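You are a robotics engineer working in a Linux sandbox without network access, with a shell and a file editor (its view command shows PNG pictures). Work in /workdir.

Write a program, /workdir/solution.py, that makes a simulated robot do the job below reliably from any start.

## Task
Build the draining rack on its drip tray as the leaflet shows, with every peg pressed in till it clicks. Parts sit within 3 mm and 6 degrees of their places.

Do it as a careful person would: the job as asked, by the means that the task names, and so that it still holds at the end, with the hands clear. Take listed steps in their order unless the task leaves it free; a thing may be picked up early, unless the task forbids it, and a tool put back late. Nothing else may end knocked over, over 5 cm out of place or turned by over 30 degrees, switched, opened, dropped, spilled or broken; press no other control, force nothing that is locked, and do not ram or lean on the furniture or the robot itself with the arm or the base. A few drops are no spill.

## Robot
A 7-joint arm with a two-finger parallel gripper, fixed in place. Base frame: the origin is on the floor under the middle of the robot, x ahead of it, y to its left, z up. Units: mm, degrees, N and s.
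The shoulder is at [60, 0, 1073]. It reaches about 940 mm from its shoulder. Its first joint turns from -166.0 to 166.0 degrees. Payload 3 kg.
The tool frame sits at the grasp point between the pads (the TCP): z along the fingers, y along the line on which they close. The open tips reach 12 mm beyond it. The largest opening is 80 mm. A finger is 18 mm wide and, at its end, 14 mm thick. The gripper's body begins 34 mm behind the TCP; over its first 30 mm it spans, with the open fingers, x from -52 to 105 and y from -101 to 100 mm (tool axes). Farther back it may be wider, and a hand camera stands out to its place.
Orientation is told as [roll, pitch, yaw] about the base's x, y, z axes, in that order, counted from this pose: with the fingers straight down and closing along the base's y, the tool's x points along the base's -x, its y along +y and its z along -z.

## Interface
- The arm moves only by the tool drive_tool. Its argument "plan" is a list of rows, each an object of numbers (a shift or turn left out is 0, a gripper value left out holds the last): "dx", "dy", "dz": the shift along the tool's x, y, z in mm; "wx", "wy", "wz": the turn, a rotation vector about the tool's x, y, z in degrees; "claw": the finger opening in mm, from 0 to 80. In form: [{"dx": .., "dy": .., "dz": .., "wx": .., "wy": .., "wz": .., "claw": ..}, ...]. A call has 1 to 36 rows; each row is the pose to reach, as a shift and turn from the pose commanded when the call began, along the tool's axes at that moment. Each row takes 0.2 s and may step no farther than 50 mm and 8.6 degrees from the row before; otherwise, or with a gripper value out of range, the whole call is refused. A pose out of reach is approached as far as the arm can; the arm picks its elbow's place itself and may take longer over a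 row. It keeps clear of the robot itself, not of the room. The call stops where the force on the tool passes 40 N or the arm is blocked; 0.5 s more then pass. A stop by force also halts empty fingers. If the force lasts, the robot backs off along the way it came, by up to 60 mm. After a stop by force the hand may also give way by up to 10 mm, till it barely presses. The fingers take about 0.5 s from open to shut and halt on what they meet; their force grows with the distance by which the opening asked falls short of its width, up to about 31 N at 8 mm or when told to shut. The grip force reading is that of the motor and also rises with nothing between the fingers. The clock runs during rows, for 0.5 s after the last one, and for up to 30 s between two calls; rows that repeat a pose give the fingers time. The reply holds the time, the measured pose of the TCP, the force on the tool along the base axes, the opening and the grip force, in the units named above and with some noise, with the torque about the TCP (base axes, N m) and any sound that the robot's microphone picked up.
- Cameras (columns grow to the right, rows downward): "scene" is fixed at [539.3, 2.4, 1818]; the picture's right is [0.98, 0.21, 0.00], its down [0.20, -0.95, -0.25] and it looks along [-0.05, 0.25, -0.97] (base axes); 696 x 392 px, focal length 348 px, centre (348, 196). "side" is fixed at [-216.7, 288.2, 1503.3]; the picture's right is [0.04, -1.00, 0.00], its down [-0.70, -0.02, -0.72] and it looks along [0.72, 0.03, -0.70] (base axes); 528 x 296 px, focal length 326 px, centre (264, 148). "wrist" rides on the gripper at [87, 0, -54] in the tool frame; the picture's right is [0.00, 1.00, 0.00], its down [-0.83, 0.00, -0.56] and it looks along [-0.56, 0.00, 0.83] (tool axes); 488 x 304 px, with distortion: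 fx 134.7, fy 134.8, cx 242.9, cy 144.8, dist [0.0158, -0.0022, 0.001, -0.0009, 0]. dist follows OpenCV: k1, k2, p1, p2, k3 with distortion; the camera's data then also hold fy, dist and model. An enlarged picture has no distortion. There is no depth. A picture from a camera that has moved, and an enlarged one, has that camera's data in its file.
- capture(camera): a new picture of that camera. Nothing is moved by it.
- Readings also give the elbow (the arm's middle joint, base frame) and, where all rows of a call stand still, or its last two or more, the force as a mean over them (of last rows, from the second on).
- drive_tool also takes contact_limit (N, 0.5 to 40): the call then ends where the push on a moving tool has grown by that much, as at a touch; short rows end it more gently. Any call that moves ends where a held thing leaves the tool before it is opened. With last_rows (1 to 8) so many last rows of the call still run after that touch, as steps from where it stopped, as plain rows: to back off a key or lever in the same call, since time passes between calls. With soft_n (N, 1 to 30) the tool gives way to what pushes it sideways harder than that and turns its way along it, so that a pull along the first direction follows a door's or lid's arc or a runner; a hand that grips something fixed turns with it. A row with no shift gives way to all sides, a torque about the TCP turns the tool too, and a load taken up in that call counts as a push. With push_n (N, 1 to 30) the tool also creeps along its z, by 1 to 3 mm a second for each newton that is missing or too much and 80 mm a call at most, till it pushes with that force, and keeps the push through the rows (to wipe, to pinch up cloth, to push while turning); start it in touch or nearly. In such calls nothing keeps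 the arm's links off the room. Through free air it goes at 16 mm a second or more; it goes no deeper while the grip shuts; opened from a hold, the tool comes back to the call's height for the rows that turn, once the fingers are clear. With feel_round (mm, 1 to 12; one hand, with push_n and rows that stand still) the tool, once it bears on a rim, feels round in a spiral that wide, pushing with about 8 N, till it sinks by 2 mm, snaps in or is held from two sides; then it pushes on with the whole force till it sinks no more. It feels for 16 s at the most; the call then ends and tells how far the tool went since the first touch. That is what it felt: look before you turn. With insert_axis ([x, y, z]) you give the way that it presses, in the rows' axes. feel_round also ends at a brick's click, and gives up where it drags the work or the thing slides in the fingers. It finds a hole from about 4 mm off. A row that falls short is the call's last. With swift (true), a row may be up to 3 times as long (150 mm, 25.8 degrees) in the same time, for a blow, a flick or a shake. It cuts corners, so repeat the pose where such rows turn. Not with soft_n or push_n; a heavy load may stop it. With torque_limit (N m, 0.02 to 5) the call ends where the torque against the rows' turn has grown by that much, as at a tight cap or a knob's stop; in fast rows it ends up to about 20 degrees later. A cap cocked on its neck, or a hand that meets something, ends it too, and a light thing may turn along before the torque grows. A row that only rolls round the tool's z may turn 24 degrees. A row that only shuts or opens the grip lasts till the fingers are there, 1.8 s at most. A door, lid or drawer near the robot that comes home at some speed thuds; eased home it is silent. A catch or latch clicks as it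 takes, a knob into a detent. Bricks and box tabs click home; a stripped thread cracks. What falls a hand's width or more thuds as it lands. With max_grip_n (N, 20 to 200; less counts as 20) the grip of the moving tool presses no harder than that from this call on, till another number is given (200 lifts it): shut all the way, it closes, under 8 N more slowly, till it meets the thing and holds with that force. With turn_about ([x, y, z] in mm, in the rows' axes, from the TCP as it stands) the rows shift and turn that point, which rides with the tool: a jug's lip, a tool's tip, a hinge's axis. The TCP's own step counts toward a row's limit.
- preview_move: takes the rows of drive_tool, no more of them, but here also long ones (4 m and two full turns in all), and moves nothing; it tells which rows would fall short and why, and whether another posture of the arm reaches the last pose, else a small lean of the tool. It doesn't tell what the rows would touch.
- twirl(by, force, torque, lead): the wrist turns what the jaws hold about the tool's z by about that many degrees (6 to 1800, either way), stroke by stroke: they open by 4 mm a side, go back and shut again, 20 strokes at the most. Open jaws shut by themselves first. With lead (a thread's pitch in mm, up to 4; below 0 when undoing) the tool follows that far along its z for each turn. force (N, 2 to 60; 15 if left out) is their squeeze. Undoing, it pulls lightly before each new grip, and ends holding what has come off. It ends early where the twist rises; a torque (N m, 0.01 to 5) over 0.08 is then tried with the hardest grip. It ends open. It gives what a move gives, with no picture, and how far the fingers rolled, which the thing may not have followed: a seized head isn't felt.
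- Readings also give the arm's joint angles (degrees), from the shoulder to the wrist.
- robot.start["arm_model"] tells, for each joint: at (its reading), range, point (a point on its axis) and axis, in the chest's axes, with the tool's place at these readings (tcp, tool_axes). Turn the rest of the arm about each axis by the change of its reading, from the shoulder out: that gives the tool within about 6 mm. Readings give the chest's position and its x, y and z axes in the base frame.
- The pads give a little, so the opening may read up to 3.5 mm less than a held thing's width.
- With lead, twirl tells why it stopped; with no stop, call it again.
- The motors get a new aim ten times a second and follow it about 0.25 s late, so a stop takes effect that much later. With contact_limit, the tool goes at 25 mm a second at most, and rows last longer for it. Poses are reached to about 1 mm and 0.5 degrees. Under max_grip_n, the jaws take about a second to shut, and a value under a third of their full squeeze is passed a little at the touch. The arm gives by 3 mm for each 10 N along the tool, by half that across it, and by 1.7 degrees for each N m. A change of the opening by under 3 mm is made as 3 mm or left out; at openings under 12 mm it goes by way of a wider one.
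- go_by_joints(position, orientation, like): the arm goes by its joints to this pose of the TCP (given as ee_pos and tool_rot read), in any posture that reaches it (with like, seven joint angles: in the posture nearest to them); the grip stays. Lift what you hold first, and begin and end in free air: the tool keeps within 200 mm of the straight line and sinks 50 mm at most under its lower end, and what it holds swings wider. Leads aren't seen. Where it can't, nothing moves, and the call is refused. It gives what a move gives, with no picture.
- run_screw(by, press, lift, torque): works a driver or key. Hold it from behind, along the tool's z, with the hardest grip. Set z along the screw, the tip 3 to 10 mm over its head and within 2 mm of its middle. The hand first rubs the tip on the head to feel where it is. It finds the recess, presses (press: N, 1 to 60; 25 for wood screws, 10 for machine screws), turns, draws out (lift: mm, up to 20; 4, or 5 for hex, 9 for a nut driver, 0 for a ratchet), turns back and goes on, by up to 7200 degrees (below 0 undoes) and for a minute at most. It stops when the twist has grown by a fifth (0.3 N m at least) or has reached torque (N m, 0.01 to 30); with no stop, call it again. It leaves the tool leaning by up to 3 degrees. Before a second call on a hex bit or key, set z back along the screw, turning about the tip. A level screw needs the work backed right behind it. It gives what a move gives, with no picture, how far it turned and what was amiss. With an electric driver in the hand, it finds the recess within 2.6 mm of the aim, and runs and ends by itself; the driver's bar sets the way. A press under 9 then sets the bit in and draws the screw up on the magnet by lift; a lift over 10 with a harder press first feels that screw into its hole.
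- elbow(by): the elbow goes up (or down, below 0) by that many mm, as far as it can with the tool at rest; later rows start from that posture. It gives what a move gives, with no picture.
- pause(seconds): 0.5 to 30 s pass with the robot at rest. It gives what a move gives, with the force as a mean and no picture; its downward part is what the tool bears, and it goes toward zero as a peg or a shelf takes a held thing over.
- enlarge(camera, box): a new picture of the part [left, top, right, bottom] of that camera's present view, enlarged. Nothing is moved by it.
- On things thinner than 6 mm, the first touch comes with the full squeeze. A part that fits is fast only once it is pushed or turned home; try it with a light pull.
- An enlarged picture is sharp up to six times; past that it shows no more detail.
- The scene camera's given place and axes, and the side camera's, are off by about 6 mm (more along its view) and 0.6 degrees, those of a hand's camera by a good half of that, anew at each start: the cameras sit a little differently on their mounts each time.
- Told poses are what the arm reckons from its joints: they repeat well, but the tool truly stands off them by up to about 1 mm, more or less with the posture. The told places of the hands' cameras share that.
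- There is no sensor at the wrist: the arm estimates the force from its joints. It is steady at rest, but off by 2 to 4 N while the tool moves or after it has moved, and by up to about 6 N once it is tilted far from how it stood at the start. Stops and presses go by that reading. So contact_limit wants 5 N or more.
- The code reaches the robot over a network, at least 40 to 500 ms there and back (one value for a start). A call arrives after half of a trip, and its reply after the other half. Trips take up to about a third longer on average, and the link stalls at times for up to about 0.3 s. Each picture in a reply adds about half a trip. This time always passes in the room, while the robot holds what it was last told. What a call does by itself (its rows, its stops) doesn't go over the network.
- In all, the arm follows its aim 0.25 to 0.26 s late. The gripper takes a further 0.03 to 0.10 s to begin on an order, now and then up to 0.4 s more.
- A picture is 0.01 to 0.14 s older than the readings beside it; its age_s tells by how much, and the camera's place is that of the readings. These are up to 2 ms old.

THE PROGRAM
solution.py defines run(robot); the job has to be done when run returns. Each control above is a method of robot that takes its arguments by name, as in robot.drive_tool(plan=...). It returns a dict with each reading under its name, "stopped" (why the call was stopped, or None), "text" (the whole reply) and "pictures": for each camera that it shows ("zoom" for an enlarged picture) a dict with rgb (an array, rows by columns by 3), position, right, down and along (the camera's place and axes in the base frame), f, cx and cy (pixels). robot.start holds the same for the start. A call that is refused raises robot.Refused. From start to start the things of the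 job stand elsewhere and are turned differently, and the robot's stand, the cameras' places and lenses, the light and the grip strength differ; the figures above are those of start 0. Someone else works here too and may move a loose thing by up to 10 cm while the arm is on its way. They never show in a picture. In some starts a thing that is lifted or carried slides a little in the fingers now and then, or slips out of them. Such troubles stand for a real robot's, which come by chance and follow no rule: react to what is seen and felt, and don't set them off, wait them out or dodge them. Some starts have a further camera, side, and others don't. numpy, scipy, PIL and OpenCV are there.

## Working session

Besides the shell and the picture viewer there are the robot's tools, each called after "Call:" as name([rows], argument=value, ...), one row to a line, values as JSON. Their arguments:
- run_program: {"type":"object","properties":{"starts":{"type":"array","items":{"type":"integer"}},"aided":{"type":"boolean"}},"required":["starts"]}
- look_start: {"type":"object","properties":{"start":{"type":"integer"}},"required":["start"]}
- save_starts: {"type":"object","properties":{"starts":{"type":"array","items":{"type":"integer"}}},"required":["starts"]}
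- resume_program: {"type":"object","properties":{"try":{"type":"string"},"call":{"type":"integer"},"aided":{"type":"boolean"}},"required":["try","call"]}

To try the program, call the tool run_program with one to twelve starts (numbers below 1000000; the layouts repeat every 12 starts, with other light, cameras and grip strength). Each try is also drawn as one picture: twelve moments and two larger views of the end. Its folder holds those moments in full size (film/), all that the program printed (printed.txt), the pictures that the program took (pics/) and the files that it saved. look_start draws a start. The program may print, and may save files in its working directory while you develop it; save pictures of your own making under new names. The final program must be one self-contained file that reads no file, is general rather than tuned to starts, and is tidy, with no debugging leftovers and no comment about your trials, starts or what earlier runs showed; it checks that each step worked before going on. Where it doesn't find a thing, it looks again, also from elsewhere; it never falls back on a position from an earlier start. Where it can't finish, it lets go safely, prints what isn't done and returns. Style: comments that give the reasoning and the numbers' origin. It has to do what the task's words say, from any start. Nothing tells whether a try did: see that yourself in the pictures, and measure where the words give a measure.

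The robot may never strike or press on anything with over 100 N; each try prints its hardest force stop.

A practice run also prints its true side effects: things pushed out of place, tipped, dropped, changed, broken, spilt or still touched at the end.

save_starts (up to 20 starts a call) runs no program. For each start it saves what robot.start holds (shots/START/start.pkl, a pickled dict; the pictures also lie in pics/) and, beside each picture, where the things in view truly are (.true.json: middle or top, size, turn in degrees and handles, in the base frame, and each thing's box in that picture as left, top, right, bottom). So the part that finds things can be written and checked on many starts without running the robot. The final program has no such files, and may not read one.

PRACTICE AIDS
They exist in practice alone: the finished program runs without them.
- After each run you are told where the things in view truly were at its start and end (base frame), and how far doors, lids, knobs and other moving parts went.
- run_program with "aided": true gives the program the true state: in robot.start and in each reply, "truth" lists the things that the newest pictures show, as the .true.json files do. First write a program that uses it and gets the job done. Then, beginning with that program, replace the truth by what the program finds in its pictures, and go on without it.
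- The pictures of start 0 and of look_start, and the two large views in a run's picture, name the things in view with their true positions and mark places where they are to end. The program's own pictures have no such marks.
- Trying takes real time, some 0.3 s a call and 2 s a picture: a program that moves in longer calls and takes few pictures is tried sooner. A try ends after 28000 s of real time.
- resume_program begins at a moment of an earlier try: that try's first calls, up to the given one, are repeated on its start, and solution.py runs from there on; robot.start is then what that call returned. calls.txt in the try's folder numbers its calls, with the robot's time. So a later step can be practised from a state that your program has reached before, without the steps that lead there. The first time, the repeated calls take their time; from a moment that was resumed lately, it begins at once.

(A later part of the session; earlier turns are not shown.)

Call:
run_program(starts=[15600,15601,15602,15603,15604,15605,15606,15607,15608,15610], aided=true)

```text
start 15600: the program ran to its end; ended at 1010 s after 872 calls; force stops 0; side effects: none; picture: runs/052_start15600/film.png
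truly, at the start (base frame, mm): short bearer middle [463.0, 209.0, 758.0], turned -41.0 degrees; short bearer middle [412.0, 467.0, 758.0], turned -129.0 degrees; peg rail middle [332.0, 516.0, 758.0], turned 45.0 degrees; peg rail middle [227.0, 596.0, 740.0], turned 45.0 degrees; cutlery pot middle [573.0, 44.0, 790.0], turned 45.0 degrees; cutlery divider middle [855.0, -1.0, 799.0], turned -140.0 degrees; plate peg middle [643.0, 49.0, 785.0], turned -45.0 degrees; plate peg middle [682.0, 88.0, 785.0], turned -45.0 degrees; plate peg middle [721.0, 127.0, 785.0], turned -45.0 degrees; plate peg middle [760.0, 166.0, 785.0], turned -45.0 degrees; plate peg middle [679.0, 14.0, 785.0], turned -45.0 degrees; plate peg middle [718.0, 53.0, 785.0], turned -45.0 degrees; plate peg middle [757.0, 92.0, 785.0], turned -45.0 degrees; plate peg middle [796.0, 131.0, 785.0], turned -45.0 degrees; tall glass peg middle [799.0, 205.0, 810.0], turned -45.0 degrees; tall glass peg middle [834.0, 170.0, 810.0], turned -45.0 degrees
truly, at the end (base frame, mm): short bearer middle [599.0, 271.0, 765.0], turned 45.0 degrees; short bearer middle [469.0, 401.0, 765.0], turned -135.0 degrees; peg rail middle [564.0, 366.0, 777.0], turned -45.0 degrees; peg rail middle [504.0, 307.0, 777.0], turned -45.0 degrees; cutlery pot middle [688.0, 245.0, 797.0], turned 70.0 degrees; cutlery divider middle [687.0, 245.0, 810.0], turned -135.0 degrees; plate peg middle [520.0, 411.0, 815.0], turned -4.0 degrees; plate peg middle [579.0, 351.0, 815.0], turned 53.0 degrees; plate peg middle [460.0, 352.0, 815.0], turned -10.0 degrees; plate peg middle [519.0, 292.0, 815.0], turned -43.0 degrees; plate peg middle [550.0, 381.0, 815.0], turned -75.0 degrees; plate peg middle [609.0, 321.0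, 815.0], turned -93.0 degrees; plate peg middle [489.0, 322.0, 815.0], turned -111.0 degrees; plate peg middle [548.0, 262.0, 815.0], turned -69.0 degrees; tall glass peg middle [601.0, 191.0, 817.0], turned 90.0 degrees; tall glass peg middle [635.0, 157.0, 817.0], turned 165.0 degrees
tall peg: it slipped out of the fingers
tall peg: it slipped out of the fingers
The rack is built, and every peg has clicked.

start 15601: the program ran to its end; ended at 1191 s after 772 calls; force stops 0; side effects: none; picture: runs/052_start15601/film.png
truly, at the start (base frame, mm): short bearer middle [325.0, 566.0, 758.0], turned 45.0 degrees; short bearer middle [286.0, 605.0, 758.0], turned 45.0 degrees; peg rail middle [262.0, 658.0, 758.0], turned 45.0 degrees; peg rail middle [145.0, 665.0, 758.0], turned -107.0 degrees; cutlery pot middle [873.0, 253.0, 790.0], turned 102.0 degrees; cutlery divider middle [711.0, 166.0, 799.0], turned 122.0 degrees; plate peg middle [573.0, 191.0, 785.0], turned -45.0 degrees; plate peg middle [612.0, 230.0, 785.0], turned -45.0 degrees; plate peg middle [651.0, 269.0, 785.0], turned -45.0 degrees; plate peg middle [689.0, 308.0, 785.0], turned -45.0 degrees; plate peg middle [608.0, 156.0, 785.0], turned -45.0 degrees; plate peg middle [647.0, 194.0, 785.0], turned -45.0 degrees; plate peg middle [686.0, 233.0, 785.0], turned -45.0 degrees; plate peg middle [725.0, 272.0, 785.0], turned -45.0 degrees; tall glass peg middle [728.0, 346.0, 810.0], turned -45.0 degrees; tall glass peg middle [764.0, 311.0, 810.0], turned -45.0 degrees
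truly, at the end (base frame, mm): short bearer middle [399.0, 542.0, 765.0], turned 45.0 degrees; short bearer middle [529.0, 412.0, 765.0], turned 45.0 degrees; peg rail middle [494.0, 507.0, 777.0], turned 135.0 degrees; peg rail middle [435.0, 448.0, 777.0], turned -45.0 degrees; cutlery pot middle [617.0, 387.0, 797.0], turned 100.0 degrees; cutlery divider middle [616.0, 387.0, 810.0], turned 134.0 degrees; plate peg middle [449.0, 551.0, 815.0], turned -6.0 degrees; plate peg middle [509.0, 492.0, 815.0], turned 41.0 degrees; plate peg middle [391.0, 492.0, 815.0], turned 7.0 degrees; plate peg middle [450.0, 433.0, 815.0], turned 33.0 degrees; plate peg middle [479.0, 521.0, 815.0], turned 15.0 degrees; plate peg middle [539.0, 462.0, 815.0], turned 12.0 degrees; plate peg middle [420.0, 463.0, 815.0], turned -19.0 degrees; plate peg middle [480.0, 403.0, 815.0], turned -104.0 degrees; tall glass peg middle [531.0, 333.0, 817.0], turned -19.0 degrees; tall glass peg middle [565.0, 299.0, 817.0], turned -60.0 degrees
plate peg: it slipped out of the fingers
plate peg: it slipped out of the fingers
tall peg: it slipped out of the fingers
tall peg: it slipped out of the fingers
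The rack is built, and every peg has clicked.

start 15602: the program ran to its end; ended at 670 s after 480 calls; force stops 0; side effects: none; picture: runs/052_start15602/film.png
truly, at the start (base frame, mm): short bearer middle [396.0, 566.0, 758.0], turned 45.0 degrees; short bearer middle [357.0, 605.0, 758.0], turned 45.0 degrees; peg rail middle [332.0, 658.0, 758.0], turned 45.0 degrees; peg rail middle [233.0, 692.0, 758.0], turned -113.0 degrees; cutlery pot middle [938.0, 231.0, 790.0], turned 151.0 degrees; cutlery divider middle [797.0, 64.0, 799.0], turned -60.0 degrees; plate peg middle [643.0, 191.0, 785.0], turned -45.0 degrees; plate peg middle [682.0, 230.0, 785.0], turned -45.0 degrees; plate peg middle [721.0, 269.0, 785.0], turned -45.0 degrees; plate peg middle [760.0, 308.0, 785.0], turned -45.0 degrees; plate peg middle [679.0, 156.0, 785.0], turned -45.0 degrees; plate peg middle [718.0, 194.0, 785.0], turned -45.0 degrees; plate peg middle [757.0, 233.0, 785.0], turned -45.0 degrees; plate peg middle [796.0, 272.0, 785.0], turned -45.0 degrees; tall glass peg middle [799.0, 346.0, 810.0], turned -45.0 degrees; tall glass peg middle [834.0, 311.0, 810.0], turned -45.0 degrees
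truly, at the end (base frame, mm): short bearer middle [469.0, 542.0, 765.0], turned 45.0 degrees; short bearer middle [599.0, 412.0, 765.0], turned 45.0 degrees; peg rail middle [564.0, 506.0, 777.0], turned 135.0 degrees; peg rail middle [505.0, 447.0, 777.0], turned -45.0 degrees; cutlery pot middle [938.0, 231.0, 790.0], turned 151.0 degrees; cutlery divider middle [797.0, 64.0, 799.0], turned -60.0 degrees; plate peg middle [520.0, 551.0, 815.0], turned -17.0 degrees; plate peg middle [579.0, 492.0, 815.0], turned -79.0 degrees; plate peg middle [460.0, 491.0, 815.0], turned -5.0 degrees; plate peg middle [490.0, 462.0, 815.0], turned 35.0 degrees; plate peg middle [550.0, 521.0, 815.0], turned 17.0 degrees; plate peg middle [609.0, 462.0, 815.0], turned -76.0 degrees; plate peg middle [664.0, 250.0, 751.0], turned 124.0 degrees; plate peg middle [520.0, 432.0, 815.0], turned -65.0 degrees; tall glass peg middle [799.0, 346.0, 810.0], turned -45.0 degrees; tall glass peg middle [834.0, 311.0, 810.0], turned -45.0 degrees
plate peg: it slipped out of the fingers
plate peg: it slipped out of the fingers
Stopped: there is no way to take a plate peg
Not in place: 1 x plate peg, 1 x pot, 1 x divider, 2 x tall peg

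start 15603: the program ran to its end; ended at 1094 s after 761 calls; force stops 0; side effects: none; picture: runs/052_start15603/film.png
truly, at the start (base frame, mm): short bearer middle [396.0, 566.0, 758.0], turned 45.0 degrees; short bearer middle [357.0, 605.0, 758.0], turned 45.0 degrees; peg rail middle [322.0, 702.0, 758.0], turned 30.0 degrees; peg rail middle [358.0, 450.0, 758.0], turned 133.0 degrees; cutlery pot middle [568.0, 213.0, 790.0], turned -15.0 degrees; cutlery divider middle [783.0, 176.0, 799.0], turned -87.0 degrees; plate peg middle [643.0, 191.0, 785.0], turned -45.0 degrees; plate peg middle [682.0, 230.0, 785.0], turned -45.0 degrees; plate peg middle [721.0, 269.0, 785.0], turned -45.0 degrees; plate peg middle [760.0, 308.0, 785.0], turned -45.0 degrees; plate peg middle [679.0, 156.0, 785.0], turned -45.0 degrees; plate peg middle [718.0, 194.0, 785.0], turned -45.0 degrees; plate peg middle [757.0, 233.0, 785.0], turned -45.0 degrees; plate peg middle [796.0, 272.0, 785.0], turned -45.0 degrees; tall glass peg middle [799.0, 346.0, 810.0], turned -45.0 degrees; tall glass peg middle [834.0, 311.0, 810.0], turned -45.0 degrees
truly, at the end (base frame, mm): short bearer middle [469.0, 542.0, 765.0], turned 45.0 degrees; short bearer middle [599.0, 412.0, 765.0], turned 45.0 degrees; peg rail middle [504.0, 447.0, 777.0], turned 135.0 degrees; peg rail middle [564.0, 507.0, 777.0], turned 135.0 degrees; cutlery pot middle [687.0, 387.0, 797.0], turned -17.0 degrees; cutlery divider middle [686.0, 386.0, 810.0], turned -45.0 degrees; plate peg middle [519.0, 551.0, 815.0], turned 58.0 degrees; plate peg middle [579.0, 492.0, 815.0], turned 144.0 degrees; plate peg middle [460.0, 491.0, 815.0], turned 7.0 degrees; plate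 peg middle [519.0, 432.0, 815.0], turned 34.0 degrees; plate peg middle [549.0, 521.0, 815.0], turned 16.0 degrees; plate peg middle [609.0, 462.0, 815.0], turned 14.0 degrees; plate peg middle [489.0, 461.0, 815.0], turned -123.0 degrees; plate peg middle [549.0, 402.0, 815.0], turned -3.0 degrees; tall glass peg middle [601.0, 332.0, 817.0], turned -46.0 degrees; tall glass peg middle [880.0, 357.0, 754.0], turned -43.0 degrees
plate peg: it slipped out of the fingers
tall peg: it slipped out of the fingers
tall peg: it slipped out of the fingers
Stopped: there is no way to take a tall peg
Not in place: 1 x tall peg

start 15604: the program ran to its end; ended at 1411 s after 777 calls; force stops 0; side effects: none; picture: runs/052_start15604/film.png
truly, at the start (base frame, mm): short bearer middle [356.0, 687.0, 758.0], turned 50.0 degrees; short bearer middle [359.0, 470.0, 758.0], turned 42.0 degrees; peg rail middle [368.0, 552.0, 758.0], turned 45.0 degrees; peg rail middle [329.0, 590.0, 758.0], turned 45.0 degrees; cutlery pot middle [947.0, 103.0, 790.0], turned 141.0 degrees; cutlery divider middle [863.0, 75.0, 799.0], turned -102.0 degrees; plate peg middle [679.0, 85.0, 785.0], turned -45.0 degrees; plate peg middle [718.0, 124.0, 785.0], turned -45.0 degrees; plate peg middle [757.0, 163.0, 785.0], turned -45.0 degrees; plate peg middle [796.0, 202.0, 785.0], turned -45.0 degrees; plate peg middle [714.0, 49.0, 785.0], turned -45.0 degrees; plate peg middle [753.0, 88.0, 785.0], turned -45.0 degrees; plate peg middle [792.0, 127.0, 785.0], turned -45.0 degrees; plate peg middle [831.0, 166.0, 785.0], turned -45.0 degrees; tall glass peg middle [834.0, 240.0, 810.0], turned -45.0 degrees; tall glass peg middle [870.0, 205.0, 810.0], turned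 -45.0 degrees
truly, at the end (base frame, mm): short bearer middle [505.0, 436.0, 765.0], turned 45.0 degrees; short bearer middle [635.0, 306.0, 765.0], turned 45.0 degrees; peg rail middle [540.0, 341.0, 777.0], turned -45.0 degrees; peg rail middle [600.0, 400.0, 777.0], turned -45.0 degrees; cutlery pot middle [724.0, 281.0, 797.0], turned 74.0 degrees; cutlery divider middle [723.0, 281.0, 810.0], turned -45.0 degrees; plate peg middle [556.0, 445.0, 815.0], turned -7.0 degrees; plate peg middle [615.0, 386.0, 815.0], turned 20.0 degrees; plate peg middle [496.0, 385.0, 815.0], turned -13.0 degrees; plate peg middle [555.0, 326.0, 815.0], turned -46.0 degrees; plate peg middle [585.0, 415.0, 815.0], turned -49.0 degrees; plate peg middle [644.0, 356.0, 815.0], turned -67.0 degrees; plate peg middle [525.0, 355.0, 815.0], turned 20.0 degrees; plate peg middle [585.0, 296.0, 815.0], turned -29.0 degrees; tall glass peg middle [835.0, 240.0, 810.0], turned -59.0 degrees; tall glass peg middle [870.0, 205.0, 810.0], turned -45.0 degrees
tall peg: it slipped out of the fingers
tall peg: it was not found
tall peg: it was not found
tall peg: it was not found
Stopped: a tall peg could not be brought to its place
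Not in place: 2 x tall peg

start 15605: the program ran to its end; ended at 1251 s after 1033 calls; force stops 0; side effects: none; picture: runs/052_start15605/film.png
truly, at the start (base frame, mm): short bearer middle [342.0, 250.0, 758.0], turned 143.0 degrees; short bearer middle [251.0, 499.0, 758.0], turned 45.0 degrees; peg rail middle [197.0, 520.0, 758.0], turned 46.0 degrees; peg rail middle [122.0, 624.0, 743.0], turned -136.0 degrees; cutlery pot middle [827.0, 90.0, 790.0], turned -90.0 degrees; cutlery divider middle [801.0, -51.0, 749.0], turned -147.0 degrees; plate peg middle [537.0, 85.0, 785.0], turned -45.0 degrees; plate peg middle [576.0, 124.0, 785.0], turned -45.0 degrees; plate peg middle [615.0, 163.0, 785.0], turned -45.0 degrees; plate peg middle [654.0, 202.0, 785.0], turned -45.0 degrees; plate peg middle [573.0, 49.0, 785.0], turned -45.0 degrees; plate peg middle [612.0, 88.0, 785.0], turned -45.0 degrees; plate peg middle [651.0, 127.0, 785.0], turned -45.0 degrees; plate peg middle [689.0, 166.0, 785.0], turned -45.0 degrees; tall glass peg middle [693.0, 240.0, 810.0], turned -45.0 degrees; tall glass peg middle [728.0, 205.0, 810.0], turned -45.0 degrees
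truly, at the end (base frame, mm): short bearer middle [364.0, 436.0, 765.0], turned -135.0 degrees; short bearer middle [494.0, 306.0, 765.0], turned 45.0 degrees; peg rail middle [459.0, 401.0, 777.0], turned 135.0 degrees; peg rail middle [399.0, 341.0, 777.0], turned -45.0 degrees; cutlery pot middle [581.0, 281.0, 797.0], turned -73.0 degrees; cutlery divider middle [581.0, 281.0, 810.0], turned 44.0 degrees; plate peg middle [414.0, 446.0, 815.0], turned 20.0 degrees; plate peg middle [473.0, 386.0, 815.0], turned 16.0 degrees; plate peg middle [354.0, 386.0, 815.0], turned -1.0 degrees; plate peg middle [414.0, 326.0, 815.0], turned -47.0 degrees; plate peg middle [444.0, 416.0, 815.0], turned 41.0 degrees; plate peg middle [503.0, 356.0, 816.0], turned -69.0 degrees; plate peg middle [384.0, 356.0, 815.0], turned -57.0 degrees; plate peg middle [443.0, 297.0, 815.0], turned 166.0 degrees; tall glass peg middle [529.0, 192.0, 817.0], turned 103.0 degrees; tall glass peg middle [494.0, 226.0, 817.0], turned -115.0 degrees
plate peg: it slipped out of the fingers
plate peg: it met no catch, so it is upside down
tall peg: it slipped out of the fingers
tall peg: the arm did not get there
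The rack is built, and every peg has clicked.

start 15606: the program ran to its end; ended at 1020 s after 779 calls; force stops 0; side effects: none; picture: runs/052_start15606/film.png
truly, at the start (base frame, mm): short bearer middle [391.0, 323.0, 758.0], turned -39.0 degrees; short bearer middle [357.0, 534.0, 758.0], turned 45.0 degrees; peg rail middle [332.0, 587.0, 758.0], turned 45.0 degrees; peg rail middle [262.0, 619.0, 758.0], turned 65.0 degrees; cutlery pot middle [921.0, 120.0, 790.0], turned -43.0 degrees; cutlery divider middle [739.0, -28.0, 799.0], turned 57.0 degrees; plate peg middle [643.0, 120.0, 785.0], turned -45.0 degrees; plate peg middle [682.0, 159.0, 785.0], turned -45.0 degrees; plate peg middle [721.0, 198.0, 785.0], turned -45.0 degrees; plate peg middle [760.0, 237.0, 785.0], turned -45.0 degrees; plate peg middle [679.0, 85.0, 785.0], turned -45.0 degrees; plate peg middle [718.0, 124.0, 785.0], turned -45.0 degrees; plate peg middle [757.0, 163.0, 785.0], turned -45.0 degrees; plate peg middle [796.0, 202.0, 785.0], turned -45.0 degrees; tall glass peg middle [799.0, 276.0, 810.0], turned -45.0 degrees; tall glass peg middle [834.0, 240.0, 810.0], turned -45.0 degrees
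truly, at the end (base frame, mm): short bearer middle [469.0, 473.0, 765.0], turned 45.0 degrees; short bearer middle [599.0, 342.0, 765.0], turned 45.0 degrees; peg rail middle [564.0, 438.0, 777.0], turned -45.0 degrees; peg rail middle [504.0, 378.0, 777.0], turned -45.0 degrees; cutlery pot middle [688.0, 316.0, 797.0], turned 9.0 degrees; cutlery divider middle [689.0, 316.0, 810.0], turned 44.0 degrees; plate peg middle [519.0, 482.0, 815.0], turned -11.0 degrees; plate peg middle [579.0, 423.0, 815.0], turned -80.0 degrees; plate peg middle [460.0, 423.0, 815.0], turned -17.0 degrees; plate peg middle [519.0, 364.0, 815.0], turned 72.0 degrees; plate peg middle [549.0, 453.0, 815.0], turned -129.0 degrees; plate peg middle [608.0, 393.0, 815.0], turned -86.0 degrees; plate peg middle [490.0, 393.0, 815.0], turned 17.0 degrees; plate peg middle [549.0, 334.0, 815.0], turned -150.0 degrees; tall glass peg middle [601.0, 262.0, 817.0], turned -145.0 degrees; tall glass peg middle [635.0, 228.0, 817.0], turned -77.0 degrees
rail: it is no longer where it was
plate peg: it slipped out of the fingers
tall peg: it slipped out of the fingers
tall peg: it slipped out of the fingers
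The rack is built, and every peg has clicked.

start 15607: the program ran to its end; ended at 554 s after 475 calls; force stops 0; side effects: none; picture: runs/052_start15607/film.png
truly, at the start (base frame, mm): short bearer middle [351.0, 293.0, 758.0], turned 140.0 degrees; short bearer middle [244.0, 518.0, 758.0], turned -129.0 degrees; peg rail middle [234.0, 581.0, 758.0], turned 45.0 degrees; peg rail middle [169.0, 673.0, 752.0], turned -145.0 degrees; cutlery pot middle [827.0, 116.0, 790.0], turned -165.0 degrees; cutlery divider middle [666.0, 13.0, 799.0], turned 83.0 degrees; plate peg middle [573.0, 120.0, 785.0], turned -45.0 degrees; plate peg middle [612.0, 159.0, 785.0], turned -45.0 degrees; plate peg middle [651.0, 198.0, 785.0], turned -45.0 degrees; plate peg middle [689.0, 237.0, 785.0], turned -45.0 degrees; plate peg middle [608.0, 85.0, 785.0], turned -45.0 degrees; plate peg middle [647.0, 124.0, 785.0], turned -45.0 degrees; plate peg middle [686.0, 163.0, 785.0], turned -45.0 degrees; plate peg middle [725.0, 202.0, 785.0], turned -45.0 degrees; tall glass peg middle [728.0, 276.0, 810.0], turned -45.0 degrees; tall glass peg middle [764.0, 240.0, 810.0], turned -45.0 degrees
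truly, at the end (base frame, mm): short bearer middle [529.0, 342.0, 765.0], turned -135.0 degrees; short bearer middle [399.0, 472.0, 765.0], turned -135.0 degrees; peg rail middle [433.0, 378.0, 777.0], turned 135.0 degrees; peg rail middle [494.0, 437.0, 777.0], turned -45.0 degrees; cutlery pot middle [827.0, 116.0, 790.0], turned -165.0 degrees; cutlery divider middle [666.0, 13.0, 799.0], turned 83.0 degrees; plate peg middle [450.0, 481.0, 815.0], turned -15.0 degrees; plate peg middle [509.0, 422.0, 815.0], turned 14.0 degrees; plate peg middle [389.0, 422.0, 815.0], turned -19.0 degrees; plate peg middle [689.0, 237.0, 785.0], turned -45.0 degrees; plate peg middle [479.0, 451.0, 815.0], turned -26.0 degrees; plate peg middle [539.0, 392.0, 815.0], turned -102.0 degrees; plate peg middle [593.0, 190.0, 751.0], turned 115.0 degrees; plate peg middle [725.0, 202.0, 785.0], turned -45.0 degrees; tall glass peg middle [728.0, 276.0, 810.0], turned -45.0 degrees; tall glass peg middle [764.0, 240.0, 810.0], turned -45.0 degrees
rail: it slipped out of the fingers
plate peg: it slipped out of the fingers
plate peg: it slipped out of the fingers
plate peg: it slipped out of the fingers
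Stopped: there is no way to take a plate peg
Not in place: 3 x plate peg, 1 x pot, 1 x divider, 2 x tall peg

start 15608: the program ran to its end; ended at 719 s after 525 calls; force stops 0; side effects: rack peg0 on the floor; picture: runs/052_start15608/film.png
truly, at the start (base frame, mm): short bearer middle [431.0, 530.0, 758.0], turned 45.0 degrees; short bearer middle [456.0, 308.0, 758.0], turned -32.0 degrees; peg rail middle [368.0, 622.0, 758.0], turned 45.0 degrees; peg rail middle [277.0, 614.0, 758.0], turned -136.0 degrees; cutlery pot middle [853.0, 163.0, 790.0], turned -14.0 degrees; cutlery divider middle [768.0, 75.0, 799.0], turned 116.0 degrees; plate peg middle [679.0, 156.0, 785.0], turned -45.0 degrees; plate peg middle [718.0, 194.0, 785.0], turned -45.0 degrees; plate peg middle [757.0, 233.0, 785.0], turned -45.0 degrees; plate peg middle [796.0, 272.0, 785.0], turned -45.0 degrees; plate peg middle [714.0, 120.0, 785.0], turned -45.0 degrees; plate peg middle [753.0, 159.0, 785.0], turned -45.0 degrees; plate peg middle [792.0, 198.0, 785.0], turned -45.0 degrees; plate peg middle [831.0, 237.0, 785.0], turned -45.0 degrees; tall glass peg middle [834.0, 311.0, 810.0], turned -45.0 degrees; tall glass peg middle [870.0, 276.0, 810.0], turned -45.0 degrees
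truly, at the end (base frame, mm): short bearer middle [505.0, 507.0, 765.0], turned 45.0 degrees; short bearer middle [635.0, 377.0, 765.0], turned 45.0 degrees; peg rail middle [600.0, 472.0, 777.0], turned -45.0 degrees; peg rail middle [541.0, 412.0, 777.0], turned 135.0 degrees; cutlery pot middle [853.0, 163.0, 790.0], turned -14.0 degrees; cutlery divider middle [768.0, 75.0, 799.0], turned 116.0 degrees; plate peg middle [477.0, 4.0, 6.0], turned 25.0 degrees; plate peg middle [718.0, 194.0, 785.0], turned -45.0 degrees; plate peg middle [757.0, 233.0, 785.0], turned -45.0 degrees; plate peg middle [796.0, 272.0, 785.0], turned -45.0 degrees; plate peg middle [714.0, 120.0, 785.0], turned -45.0 degrees; plate peg middle [753.0, 159.0, 785.0], turned -45.0 degrees; plate peg middle [792.0, 198.0, 785.0], turned -45.0 degrees; plate peg middle [831.0, 237.0, 785.0], turned -45.0 degrees; tall glass peg middle [834.0, 311.0, 810.0], turned -45.0 degrees; tall glass peg middle [870.0, 276.0, 810.0], turned -45.0 degrees
plate peg: it slipped out of the fingers
plate peg: it slipped out of the fingers
plate peg: it was not found
plate peg: it was not found
plate peg: it was not found
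Stopped: a plate peg could not be brought to its place
Not in place: 8 x plate peg, 1 x pot, 1 x divider, 2 x tall peg

start 15610: the program ran to its end; ended at 977 s after 722 calls; force stops 0; side effects: none; picture: runs/052_start15610/film.png
truly, at the start (base frame, mm): short bearer middle [361.0, 389.0, 758.0], turned 45.0 degrees; short bearer middle [322.0, 428.0, 758.0], turned 45.0 degrees; peg rail middle [297.0, 481.0, 758.0], turned 45.0 degrees; peg rail middle [258.0, 520.0, 758.0], turned 45.0 degrees; cutlery pot middle [817.0, -59.0, 790.0], turned 60.0 degrees; cutlery divider middle [665.0, -93.0, 799.0], turned -89.0 degrees; plate peg middle [608.0, 14.0, 785.0], turned -45.0 degrees; plate peg middle [647.0, 53.0, 785.0], turned -45.0 degrees; plate peg middle [686.0, 92.0, 785.0], turned -45.0 degrees; plate peg middle [725.0, 131.0, 785.0], turned -45.0 degrees; plate peg middle [643.0, -21.0, 785.0], turned -45.0 degrees; plate peg middle [682.0, 18.0, 785.0], turned -45.0 degrees; plate peg middle [721.0, 57.0, 785.0], turned -45.0 degrees; plate peg middle [760.0, 95.0, 785.0], turned -45.0 degrees; tall glass peg middle [764.0, 170.0, 810.0], turned -45.0 degrees; tall glass peg middle [799.0, 134.0, 810.0], turned -45.0 degrees
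truly, at the end (base frame, mm): short bearer middle [434.0, 365.0, 765.0], turned 45.0 degrees; short bearer middle [564.0, 235.0, 765.0], turned 45.0 degrees; peg rail middle [529.0, 330.0, 777.0], turned -45.0 degrees; peg rail middle [470.0, 270.0, 777.0], turned -45.0 degrees; cutlery pot middle [652.0, 210.0, 797.0], turned 79.0 degrees; cutlery divider middle [651.0, 209.0, 810.0], turned -45.0 degrees; plate peg middle [484.0, 374.0, 815.0], turned 0.0 degrees; plate peg middle [544.0, 315.0, 815.0], turned 27.0 degrees; plate peg middle [425.0, 314.0, 815.0], turned -6.0 degrees; plate peg middle [485.0, 255.0, 816.0], turned 49.0 degrees; plate peg middle [514.0, 344.0, 816.0], turned -88.0 degrees; plate peg middle [574.0, 285.0, 815.0], turned -105.0 degrees; plate peg middle [455.0, 285.0, 815.0], turned -48.0 degrees; plate peg middle [514.0, 226.0, 815.0], turned -65.0 degrees; tall glass peg middle [566.0, 155.0, 817.0], turned -43.0 degrees; tall glass peg middle [599.0, 122.0, 817.0], turned 3.0 degrees
plate peg: it slipped out of the fingers
divider: it slipped out of the fingers
tall peg: it slipped out of the fingers
tall peg: it slipped out of the fingers
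The rack is built, and every peg has clicked.
```

```bash
cd /workdir; for r in 15604; do echo == $r; grep -n -A22 "DROP" runs/052_start$r/log.txt | cut -c1-200 | head -40; done; for r in 15602 15607 15603; do echo == $r; tail -9 runs/052_start$r/log.txt | cut -c1-190; done
```

```text
== 15604
139:503   807 DROP tall peg 0.0
140-503   812 TROUBLE ('it slipped out of the fingers',) [241.   50.5 179.6] up[-0.18, -0.0, -0.98] [15.4, 39.9, 3.6, 83.7, -3.8, 46.3, 4.0] ['0.88']
141-507   816   TRAY [0. 0. 0.] ['0.87'] v046_tray
142-511   821   see tall peg False [233.  48.  58.] up[0.0, 0.0, 1.0] s0.35 d0.40 n346 c0.16 ERR[-65.7  -0.4  -1.2] tilt 0/0 v047_tallpeg
143-515   828 cands tall peg [('0.14', [283, 98, 36]), ('0.11', [285, 119, 19]), ('0.10', [249, 122, 42]), ('0.09', [280, 95, 32])]
144-515   828 cands tall peg [('0.14', [283, 98, 36]), ('0.11', [285, 119, 19]), ('0.09', [280, 95, 32]), ('0.08', [317, 136, 13])]
145-519   836   see tall peg False [279.5  94.9  43. ] up[-0.0, 0.0, 1.0] s0.50 d0.38 n254 c0.38 ERR[  0.4  -0.3 -16.2] tilt 0/0 v048_tallpeg
146-523   842   see tall peg False [279.6 120.5  19.6] up[-0.73, -0.1, 0.67] s0.41 d0.44 n267 c0.24 ERR[ 18.6  17.7 -39.6] tilt 48/0 v049_tallpeg
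147-527   846   see tall peg False [244.  119.3  34.9] up[-0.7, 0.16, -0.7] s0.30 d0.31 n306 c0.11 ERR[ -7.4  42.1 -24.3] tilt 134/0 v050_tallpeg
148-531   852 cands tall peg [('0.15', [280, 134, 11]), ('0.15', [282, 152, 22]), ('0.14', [278, 82, 35]), ('0.14', [280, 132, 15])]
149-531   852 cands tall peg [('0.15', [280, 134, 11]), ('0.15', [282, 152, 22]), ('0.14', [278, 82, 35]), ('0.14', [280, 132, 15])]
150-535   864   see tall peg False [290.6 154.3  19.3] up[-0.98, 0.19, 0.07] s0.24 d0.32 n310 c0.17 ERR[ 50.3  33.8 -39.9] tilt 86/0 v051_tallpeg
151-539   869   see tall peg False [238.9 151.7   0.6] up[-1.0, -0.0, 0.02] s0.38 d0.27 n383 c0.12 ERR[ 12.   68.6 -58.6] tilt 89/0 v052_tallpeg
152-543   873   see tall peg False [287.4 129.3  18. ] up[-0.83, -0.06, -0.55] s0.34 d0.36 n229 c0.25 ERR[ 30.4  18.4 -41.2] tilt 123/0 v053_tallpeg
153-553   888   SQUARE [ 31.   4.  27. 119.  -2.  58.   1.] [ 45.   4.  12. 119.  -1.  58.   0.] None
154-556   893   SQUARE [ 55.  16.  20. 104.  -6.  62.   4.] [ 71.  15.   3. 104.  -1.  62.   0.] None
155-557   896 cands tall peg [('0.18', [169, -59, 47]), ('0.15', [140, -22, 87]), ('0.13', [288, 101, 49]), ('0.13', [133, -41, 49])]
156-557   896 cands tall peg [('0.18', [169, -59, 47]), ('0.13', [288, 101, 49]), ('0.13', [133, -41, 49]), ('0.11', [160, -55, 39])]
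157-561   932   SQUARE [ 36.  16. -22. 114.   8.  51. -10.] [ 15.  15.   0. 114.   0.  50.  -5.] None
158-562   934   see tall peg False [163.3 -67.8  43. ] up[-0.0, 0.0, 1.0] s0.37 d0.43 n306 c0.28 ERR[-196.9  -32.7  -16.1] tilt 0/0 v054_tallpeg
159-566   939   see tall peg False [151.5   1.1   7.6] up[-1.0, 0.0, 0.02] s0.24 d0.34 n188 c0.16 ERR[-156.4   24.2  -51.6] tilt 89/0 v055_tallpeg
160-570   943   see tall peg False [125.2 -40.2  43. ] up[-0.0, -0.0, 1.0] s0.31 d0.36 n284 c0.19 ERR[-204.2   13.8  -16.2] tilt 0/0 v056_tallpeg
161-580   958   SQUARE [ 29.  14.  21. 106.  -6.  61. -36.] [ 46.  13.   2. 106.  -0.  61. -40.] None
== 15602
468   651        [] z 830.5 F [-2.4, -0.2, 9.8] w 11.0 []
469   652        [] z 829.6 F [-4.1, -1.6, 11.5] w 11.0 []
470   653        [] z 825.8 F [-2.4, -0.9, 9.1] w 11.0 ['heard: snap']
473   658 BRING plate peg seat 11
478   665   see plate peg True [252.9 -69.2  -1. ] up[-1.0, -0.0, 0.0] s0.98 d0.96 n284 c0.76 ERR[-0.5 -1.3 -0.1] tilt 90/90 v046_platepeg
479   665 PLAN none
479   665 PLAN none
479   665 TROUBLE ('there is no way to take a plate peg',) [305.1 -84.3 162.8] up[-0.0, 0.0, -1.0] [14.6, 29.5, 3.5, 101.0, -2.2, 49.6, -3.5] ['0.97']
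480   670 END real 473 s, cpu 67 s
== 15607
462   531 cands plate peg [('0.32', [244, -61, 4]), ('0.32', [245, -60, 1]), ('0.31', [244, -61, 4]), ('0.31', [244, -61, 5])]
466   538   see plate peg True [245.4 -60.9  -1. ] up[-1.0, -0.0, 0.0] s0.97 d0.93 n291 c0.77 ERR[ 0.8  0.8 -0.8] tilt 90/90 v047_platepeg
468   542   END? 0.36 v048_end
471   546   END? -0.50 v049_end
472   546 PLAN none
472   546 PLAN none
472   546 TROUBLE ('there is no way to take a plate peg',) [ 254.7 -212.5   53.9] up[-0.0, -0.01, -1.0] [36.2, 16.8, -22.3, 147.3, 20.4, 18.4, 59.9] ['0.00']
475   552   SQUARE [ 69. -22. -23. 143. -10.  58.   8.] [ 44. -20.   1. 143.   1.  57.  -1.] None
475   554 END real 429 s, cpu 70 s
== 15603
747  1074        [] z 861.3 F [-0.4, 0.9, 10.6] w 15.8 ['heard: snap']
748  1075        [] z 861.3 F [0.6, 1.4, 6.4] w 15.8 []
750  1080 BRING tall peg seat 15
755  1084   TRAY [0. 0. 0.] ['0.94'] v070_tray
759  1089   see tall peg True [330.1 159.1   2.6] up[-0.93, 0.21, -0.28] s0.98 d0.97 n241 c0.71 ERR[-1.2 -2.3 -0.3] tilt 107/106 v071_tallpeg
760  1089 PLAN none
760  1089 PLAN none
760  1089 TROUBLE ('there is no way to take a tall peg',) [340.4  45.2 196.1] up[0.0, -0.0, -1.0] [27.0, 58.9, -15.9, 46.4, 13.9, 76.2, -8.1] ['0.41']
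761  1094 END real 668 s, cpu 98 s
```

```bash
cd /workdir; grep -n "^def \|^class " src/p4_vision.py; sed -n '/^def resting_poses/,/^def fallen_pots/p' src/p4_vision.py | head -10
```

```text
17:def sigmoid(x):
21:def sample(image, pixels):
27:class Camera:
34:class View:
92:def clipped(corners, depths):
100:def outline(view, shape, T):
140:def edges(view, pixels, normals, colours, reach):
161:class Match:
172:def fit(scene, doubt, reaches):
212:def freedom(T, shifts, turns):
217:def looseness(kind, T, size):
224:def fit_pose(views, shape, guess, steps, reaches=(4, 2.5, 1.5, 1)):
240:def contrast(views, shape, T, tries, gap):
263:def grope(views, shape, T, steps):
273:def shown(views, colour, points):
283:def evidence(views, kind, poses):
293:def candidates(views, kind, room, near=None):
334:def fallen_pots(views, room, near=None):
367:def lookalikes(kind, T):
376:def laid_flat(kind, T, room):
386:def realigned(views, kind, T, match):
398:def measure(views, kind, guess, room):
419:def measure_seated(views, kind, target):
430:def measure_hold(view, kind, expected):
468:def measure_miss(view, kind, held, seat):
493:def measure_seat(view, seat, shape, T):
499:def footness(view, T):
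520:def mouth_shade(views, T):
529:def mouth_up(views, T):
534:def match_tray(view, around, span, cell, margin, yaws, heights):
565:def pad_edges(opening):
571:def calibrate(views, pad_views, tray):
591:def tray_white(views, tray):
603:def is_there(views, shape, T, match):
```

```bash
cd /workdir; sed -n 238,430p src/p4_vision.py; sed -n 600,606p src/p4_vision.py
```

```text
def contrast(views, shape, T, tries, gap):
    """For poses near T: how unlike the picture is gap mm inside and outside the outline, from 0 to 1."""
    total, count = np.zeros(len(tries)), 40  # what shows only a short piece of outline counts for less
    for view in views:
        camera = inv(view.pose)
        points, normals, colours = outline(view, shape, camera @ T)
        if len(points) < 5:
            continue
        every = len(points) // 120 + 1
        points, normals, colours = points[::every], normals[::every], colours[::every]
        seen = apply(camera @ tries, points)
        pixels = view.project(seen)
        across = normals * np.clip(gap * view.f / np.median(seen[..., 2]), 1.5, 15)
        inner, outer = sample(view.rgb, pixels - across), sample(view.rgb, pixels + across)
        strength = np.tanh(norm((inner - outer) / ((inner + outer) / 2 + 25), axis=2) / 0.4)
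        for colour in set(colours) - {None}:
            mine, like = colours == colour, view.like(colour)
            ending = sample(like, (pixels - across)[:, mine]) - sample(like, (pixels + across)[:, mine])
            strength[:, mine] = 0.3 * strength[:, mine] + 0.7 * ending
        total, count = total + every * strength.sum(1), count + every * len(points)
    return total / count


def grope(views, shape, T, steps):
    """Homes in on a pose from several steps off, by ever closer random tries. Gives it with its contrast."""
    rng = np.random.default_rng(0)
    for size in (1.5, 1.2, 1, 0.8, 0.6, 0.4, 0.25):
        moves = rng.normal(0, size, (250, len(steps))) @ steps
        scores = contrast(views, shape, T, nudged(T, moves), 3.5 * size)
        T = nudged(T, moves[np.argsort(-scores)[:8]].mean(0))
    return T, contrast(views, shape, T, T[None], 1.5)[0]


def shown(views, colour, points):
    """The colour's likeness summed over the views at these points, and how many views see each one."""
    total = count = 0
    for view in views:
        cells, inside = view.cells(apply(inv(view.pose).astype(np.float32), points.astype(np.float32)))
        inside &= view.depths[cells] > 1e6  # what a known thing may account for is left out
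        total, count = total + view.like(colour)[cells] * inside, count + inside
    return total, count


def evidence(views, kind, poses):
    """How much more of its colours the views show on the part than round it, for a stack of poses."""
    score = 0
    for colour, on, off in kind.probes:
        total, count = shown(views, colour, apply(poses, np.vstack([on, off])))
        share = (total + 0.05) / (count + 0.25)  # a point that no view sees counts as 0.2
        score = score + share[:, :len(on)].mean(1) - 0.6 * share[:, len(on):].mean(1)
    return score / len(kind.probes)


def candidates(views, kind, room, near=None):
    """Poses in which the views may show such a part, each with its contrast, less a little for being far off."""
    grid = np.mgrid[slice(*TABLE_AREA[0], 6), slice(*TABLE_AREA[1], 6), :1]
    spots = grid.reshape(3, -1).T.astype(float)
    spots[:, 2] = room.solid[room.cells(spots)]
    wanted = room.top(spots, 0) < spots[:, 2] + 35  # not on the leaflet, whose drawings look like parts
    if near is not None:
        wanted &= norm(apply(room.tray, spots)[:, :2] - near[:2], axis=1) < 160
    colour, on, _ = kind.probes[0]
    middle, skin = pose(-on.mean(0)), spread(kind.shape.skin(3), 60)
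    leaning = about(Y, (45, 60, 75, 105, 120, 135)) if kind.clicks else ()  # a peg often falls across an edge
    found = []
    for rest in (*(rest for rest, _ in kind.rests), *leaning):
        turned = rest @ middle
        places = spots - kind.shape.lowest(turned) * Z
        total, seen = shown(views, colour, apply(room.tray, places))
        share = (total / (seen + 0.5)).reshape(grid.shape[1:3])
        # No part is over 55 wide: a wider patch of its colour is furniture. Thin lines are colour fringes.
        share = cv2.morphologyEx(share, cv2.MORPH_TOPHAT, np.ones((11, 11), np.uint8))
        share = cv2.GaussianBlur(share, (0, 0), 1).ravel() * wanted
        best = np.argsort(-share)[:700]
        best = best[share[best] > 0.15]
        if not len(best):
            continue
        yaws = [0] if kind.is_round and abs(rest[2, 2]) > 0.9 else np.arange(0, 360, 7)
        poses = room.tray @ (pose(places[best, None], np.multiply.outer(yaws, Z)) @ turned).reshape(-1, 4, 4)
        poses = raised(poses, -room.lift(poses, skin))
        scores = np.concatenate([evidence(views, kind, part) for part in np.array_split(poses, len(yaws) // 8 + 1)])
        for _ in range(4):
            if scores.max() > 0.15:
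                T = poses[scores.argmax()]
                scores[norm((poses - T)[:, :3, 3], axis=1) < 30] = 0
                T, score = grope(views, kind.shape, T, looseness(kind, T, 3.5))
                if kind.clicks:  # a peg ends; an edge of the furniture, which looks much like it, goes on
                    beyond = T @ pose(np.outer((-2, 2), kind.foot(UPRIGHT)))
                    score -= contrast(views, kind.shape, T, beyond, 1.5).max()
                if -8 < room.lift(T, skin) < 8:  # it neither floats nor sinks
                    found.append((T, score - (0 if near is None else norm(T[:2, 3] - near[:2]) / 2000)))
    return found


def fallen_pots(views, room, near=None):
    """As candidates(), for a pot whose dark mouth doesn't show: a greyish patch with the pot's outline.

    The tray is grey too, and has many edges, so the best try of each tile of the bench is fitted and judged.
    """
    shape, skin = POT_BODY, spread(POT_BODY.skin(3), 100)
    turns = [UPRIGHT, *(about(Z, np.arange(0, 180, 15)) @ LYING), *(about(Z, np.arange(0, 360, 15)) @ about(Y, 105))]
    tile, tries = np.mgrid[-21:22:7, -21:22:7, :1].reshape(3, -1).T, []

    def greyness(poses):
        total, seen = shown(views, "grey", apply(poses, skin))
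        return np.minimum(1, 2.5 * total.sum(1) / (seen.sum(1) + 20))  # the rest mirrors what is round it

    for middle in np.mgrid[slice(*TABLE_AREA[0], 49), slice(*TABLE_AREA[1], 49), :1].reshape(3, -1).T:
        spots = apply(room.tray, middle + tile)
        far = near is not None and norm((spots - near)[:, :2], axis=1).min() > 200
        if far or greyness(pose(spots + 20 * Z)).max() < 0.5:
            continue
        best = []
        for turn in turns:
            poses = pose(spots) @ turn
            poses = raised(poses, -room.lift(poses, skin))
            scores = contrast(views, shape, poses[len(tile) // 2], poses, 3) * greyness(poses)
            best.append((scores.max(), poses[scores.argmax()]))
        tries += sorted(best, key=lambda item: -item[0])[:2]
    found = []
    for _, T in sorted(tries, key=lambda item: -item[0])[:80]:
        T, match = fit_pose(views, shape, T, looseness(POT, T, 3), (6, 4, 2.5, 1.5))
        if match.length > 60 and -8 < room.lift(T, skin) < 8:
            found.append((T, (match.quality - 0.25) * greyness(T[None])[0]))
    return found


def lookalikes(kind, T):
    """Poses that look much like T: a bar rolled over, the divider's fins turned, a lying pot end for end."""
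    if kind is DIVIDER:
        return T @ about(Z, (0, 30, 60))
    if kind is POT and abs(T[2, 2]) < 0.9:
        return T @ about(X, (0, 180))
    return T @ about(X, (0, 90, 180, 270)) if kind in (BEARER, RAIL) else T[None]


def laid_flat(kind, T, room):
    """The nearest pose in which the part rests flat on the table, the board or the tray's floor."""
    ups = np.array([(rest @ symmetry)[2, :3] for rest, _ in kind.rests for symmetry in kind.symmetries])
    up = T[:3, :3] @ ups[np.argmax(ups @ T[2, :3])]
    flat = nudged(T, np.r_[0, 0, 0, swing(up, Z)])
    gaps = room.tray[2, 3] + np.array([TABLE_Z, BOARD_Z, 0]) - kind.shape.lowest(flat)
    gaps = gaps[room.lift(raised(flat, gaps), kind.shape.skin(4)) < 3]  # only levels that there are at this place
    return raised(flat, gaps[abs(gaps).argmin()])


def realigned(views, kind, T, match):
    """A bar's long edges fit anywhere along it, and its holes one pitch off: so a fit is tried all along it."""
    if not kind.is_bar or match.detail > 0.88:
        return T, match
    fits = [fit_pose(views, kind.shape, start, looseness(kind, start, 1))
            for start in T @ pose(np.outer(range(-105, 106, 7), X))]
    # A scrap of outline fits anywhere; and of two fits that are about as good, the nearer is the likelier.
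    scores = [fitted.quality * (fitted.length > 0.6 * match.length) - norm((other - T)[:3, 3]) / 800
              for other, fitted in fits]
    return fits[np.argmax(scores)] if max(scores) > match.quality + 0.06 else (T, match)


def measure(views, kind, guess, room):
    """The exact pose of a loose part from close views, and how well it matches."""
    shape, skin = kind.shape, kind.shape.skin(4)
    groped, _ = grope(views, shape, guess, looseness(kind, guess, 2.5))
    fits = [fit_pose(views, shape, T, looseness(kind, T, 2)) for T in lookalikes(kind, groped)]

    def score(T, match):  # a pose that floats or sinks by more than the pictures' error is unlikely
        return match.quality - np.clip(abs(room.lift(T, skin)) - 3, 0, 8) / 40

    scores = [score(*item) for item in fits]
    # Pictures tell tilt and height least well. So a pose that rests flat wins if it fits about as well.
    for T in (*lookalikes(kind, guess), fits[np.argmax(scores)][0]):
        flat = laid_flat(kind, T, room)
        flat, _ = grope(views, shape, flat, looseness(kind, flat, 2.5) * (1, 1, 0, 0, 0, 1))
        fits.append(fit_pose(views, shape, flat, np.diag((2, 2, 0.3, 0, 0, 2)), (2.5, 1.5, 1)))
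        scores.append(score(*fits[-1]) + 0.06)
    T, match = realigned(views, kind, *fits[np.argmax(scores)])
    sunk = -room.lift(T, skin)
    return raised(T, sunk * (0 < sunk < 3)), match


def measure_seated(views, kind, target):
    """The pose of a part that is thought to be in its seat; the divider may have any turn in there."""
    shape, yaws = (DIVIDER_TOP, range(-40, 50, 10)) if kind is DIVIDER else (kind.shape, [0])
    turn = 4 if kind is DIVIDER else 1
    T, match = max((fit_pose(views, shape, start, np.diag((1.5, 1.5, 0.1, 0.4, 0.4, turn)), (2.5, 1.5, 1))
                    for start in target @ about(Z, yaws)), key=lambda item: item[1].quality)
    # Pictures tell height least well: it counts as down in its seat unless a freer fit is clearly better.
    high, high_match = fit_pose(views, shape, raised(T, 3), np.diag((1.5, 1.5, 3, 2, 2, 1)))
    return (shape, high, high_match) if high_match.support > match.support + 0.08 else (shape, T, match)


def measure_hold(view, kind, expected):
    return np.median(colours[colours.max(1) <= limit], axis=0)


def is_there(views, shape, T, match):
    """True fits rest on edges for over 0.7 of the outline and have a contrast over 0.55; false ones far less."""
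    return match.length > 25 and match.support > 0.65 and contrast(views, shape, T, T[None], 1.5)[0] > 0.3
```

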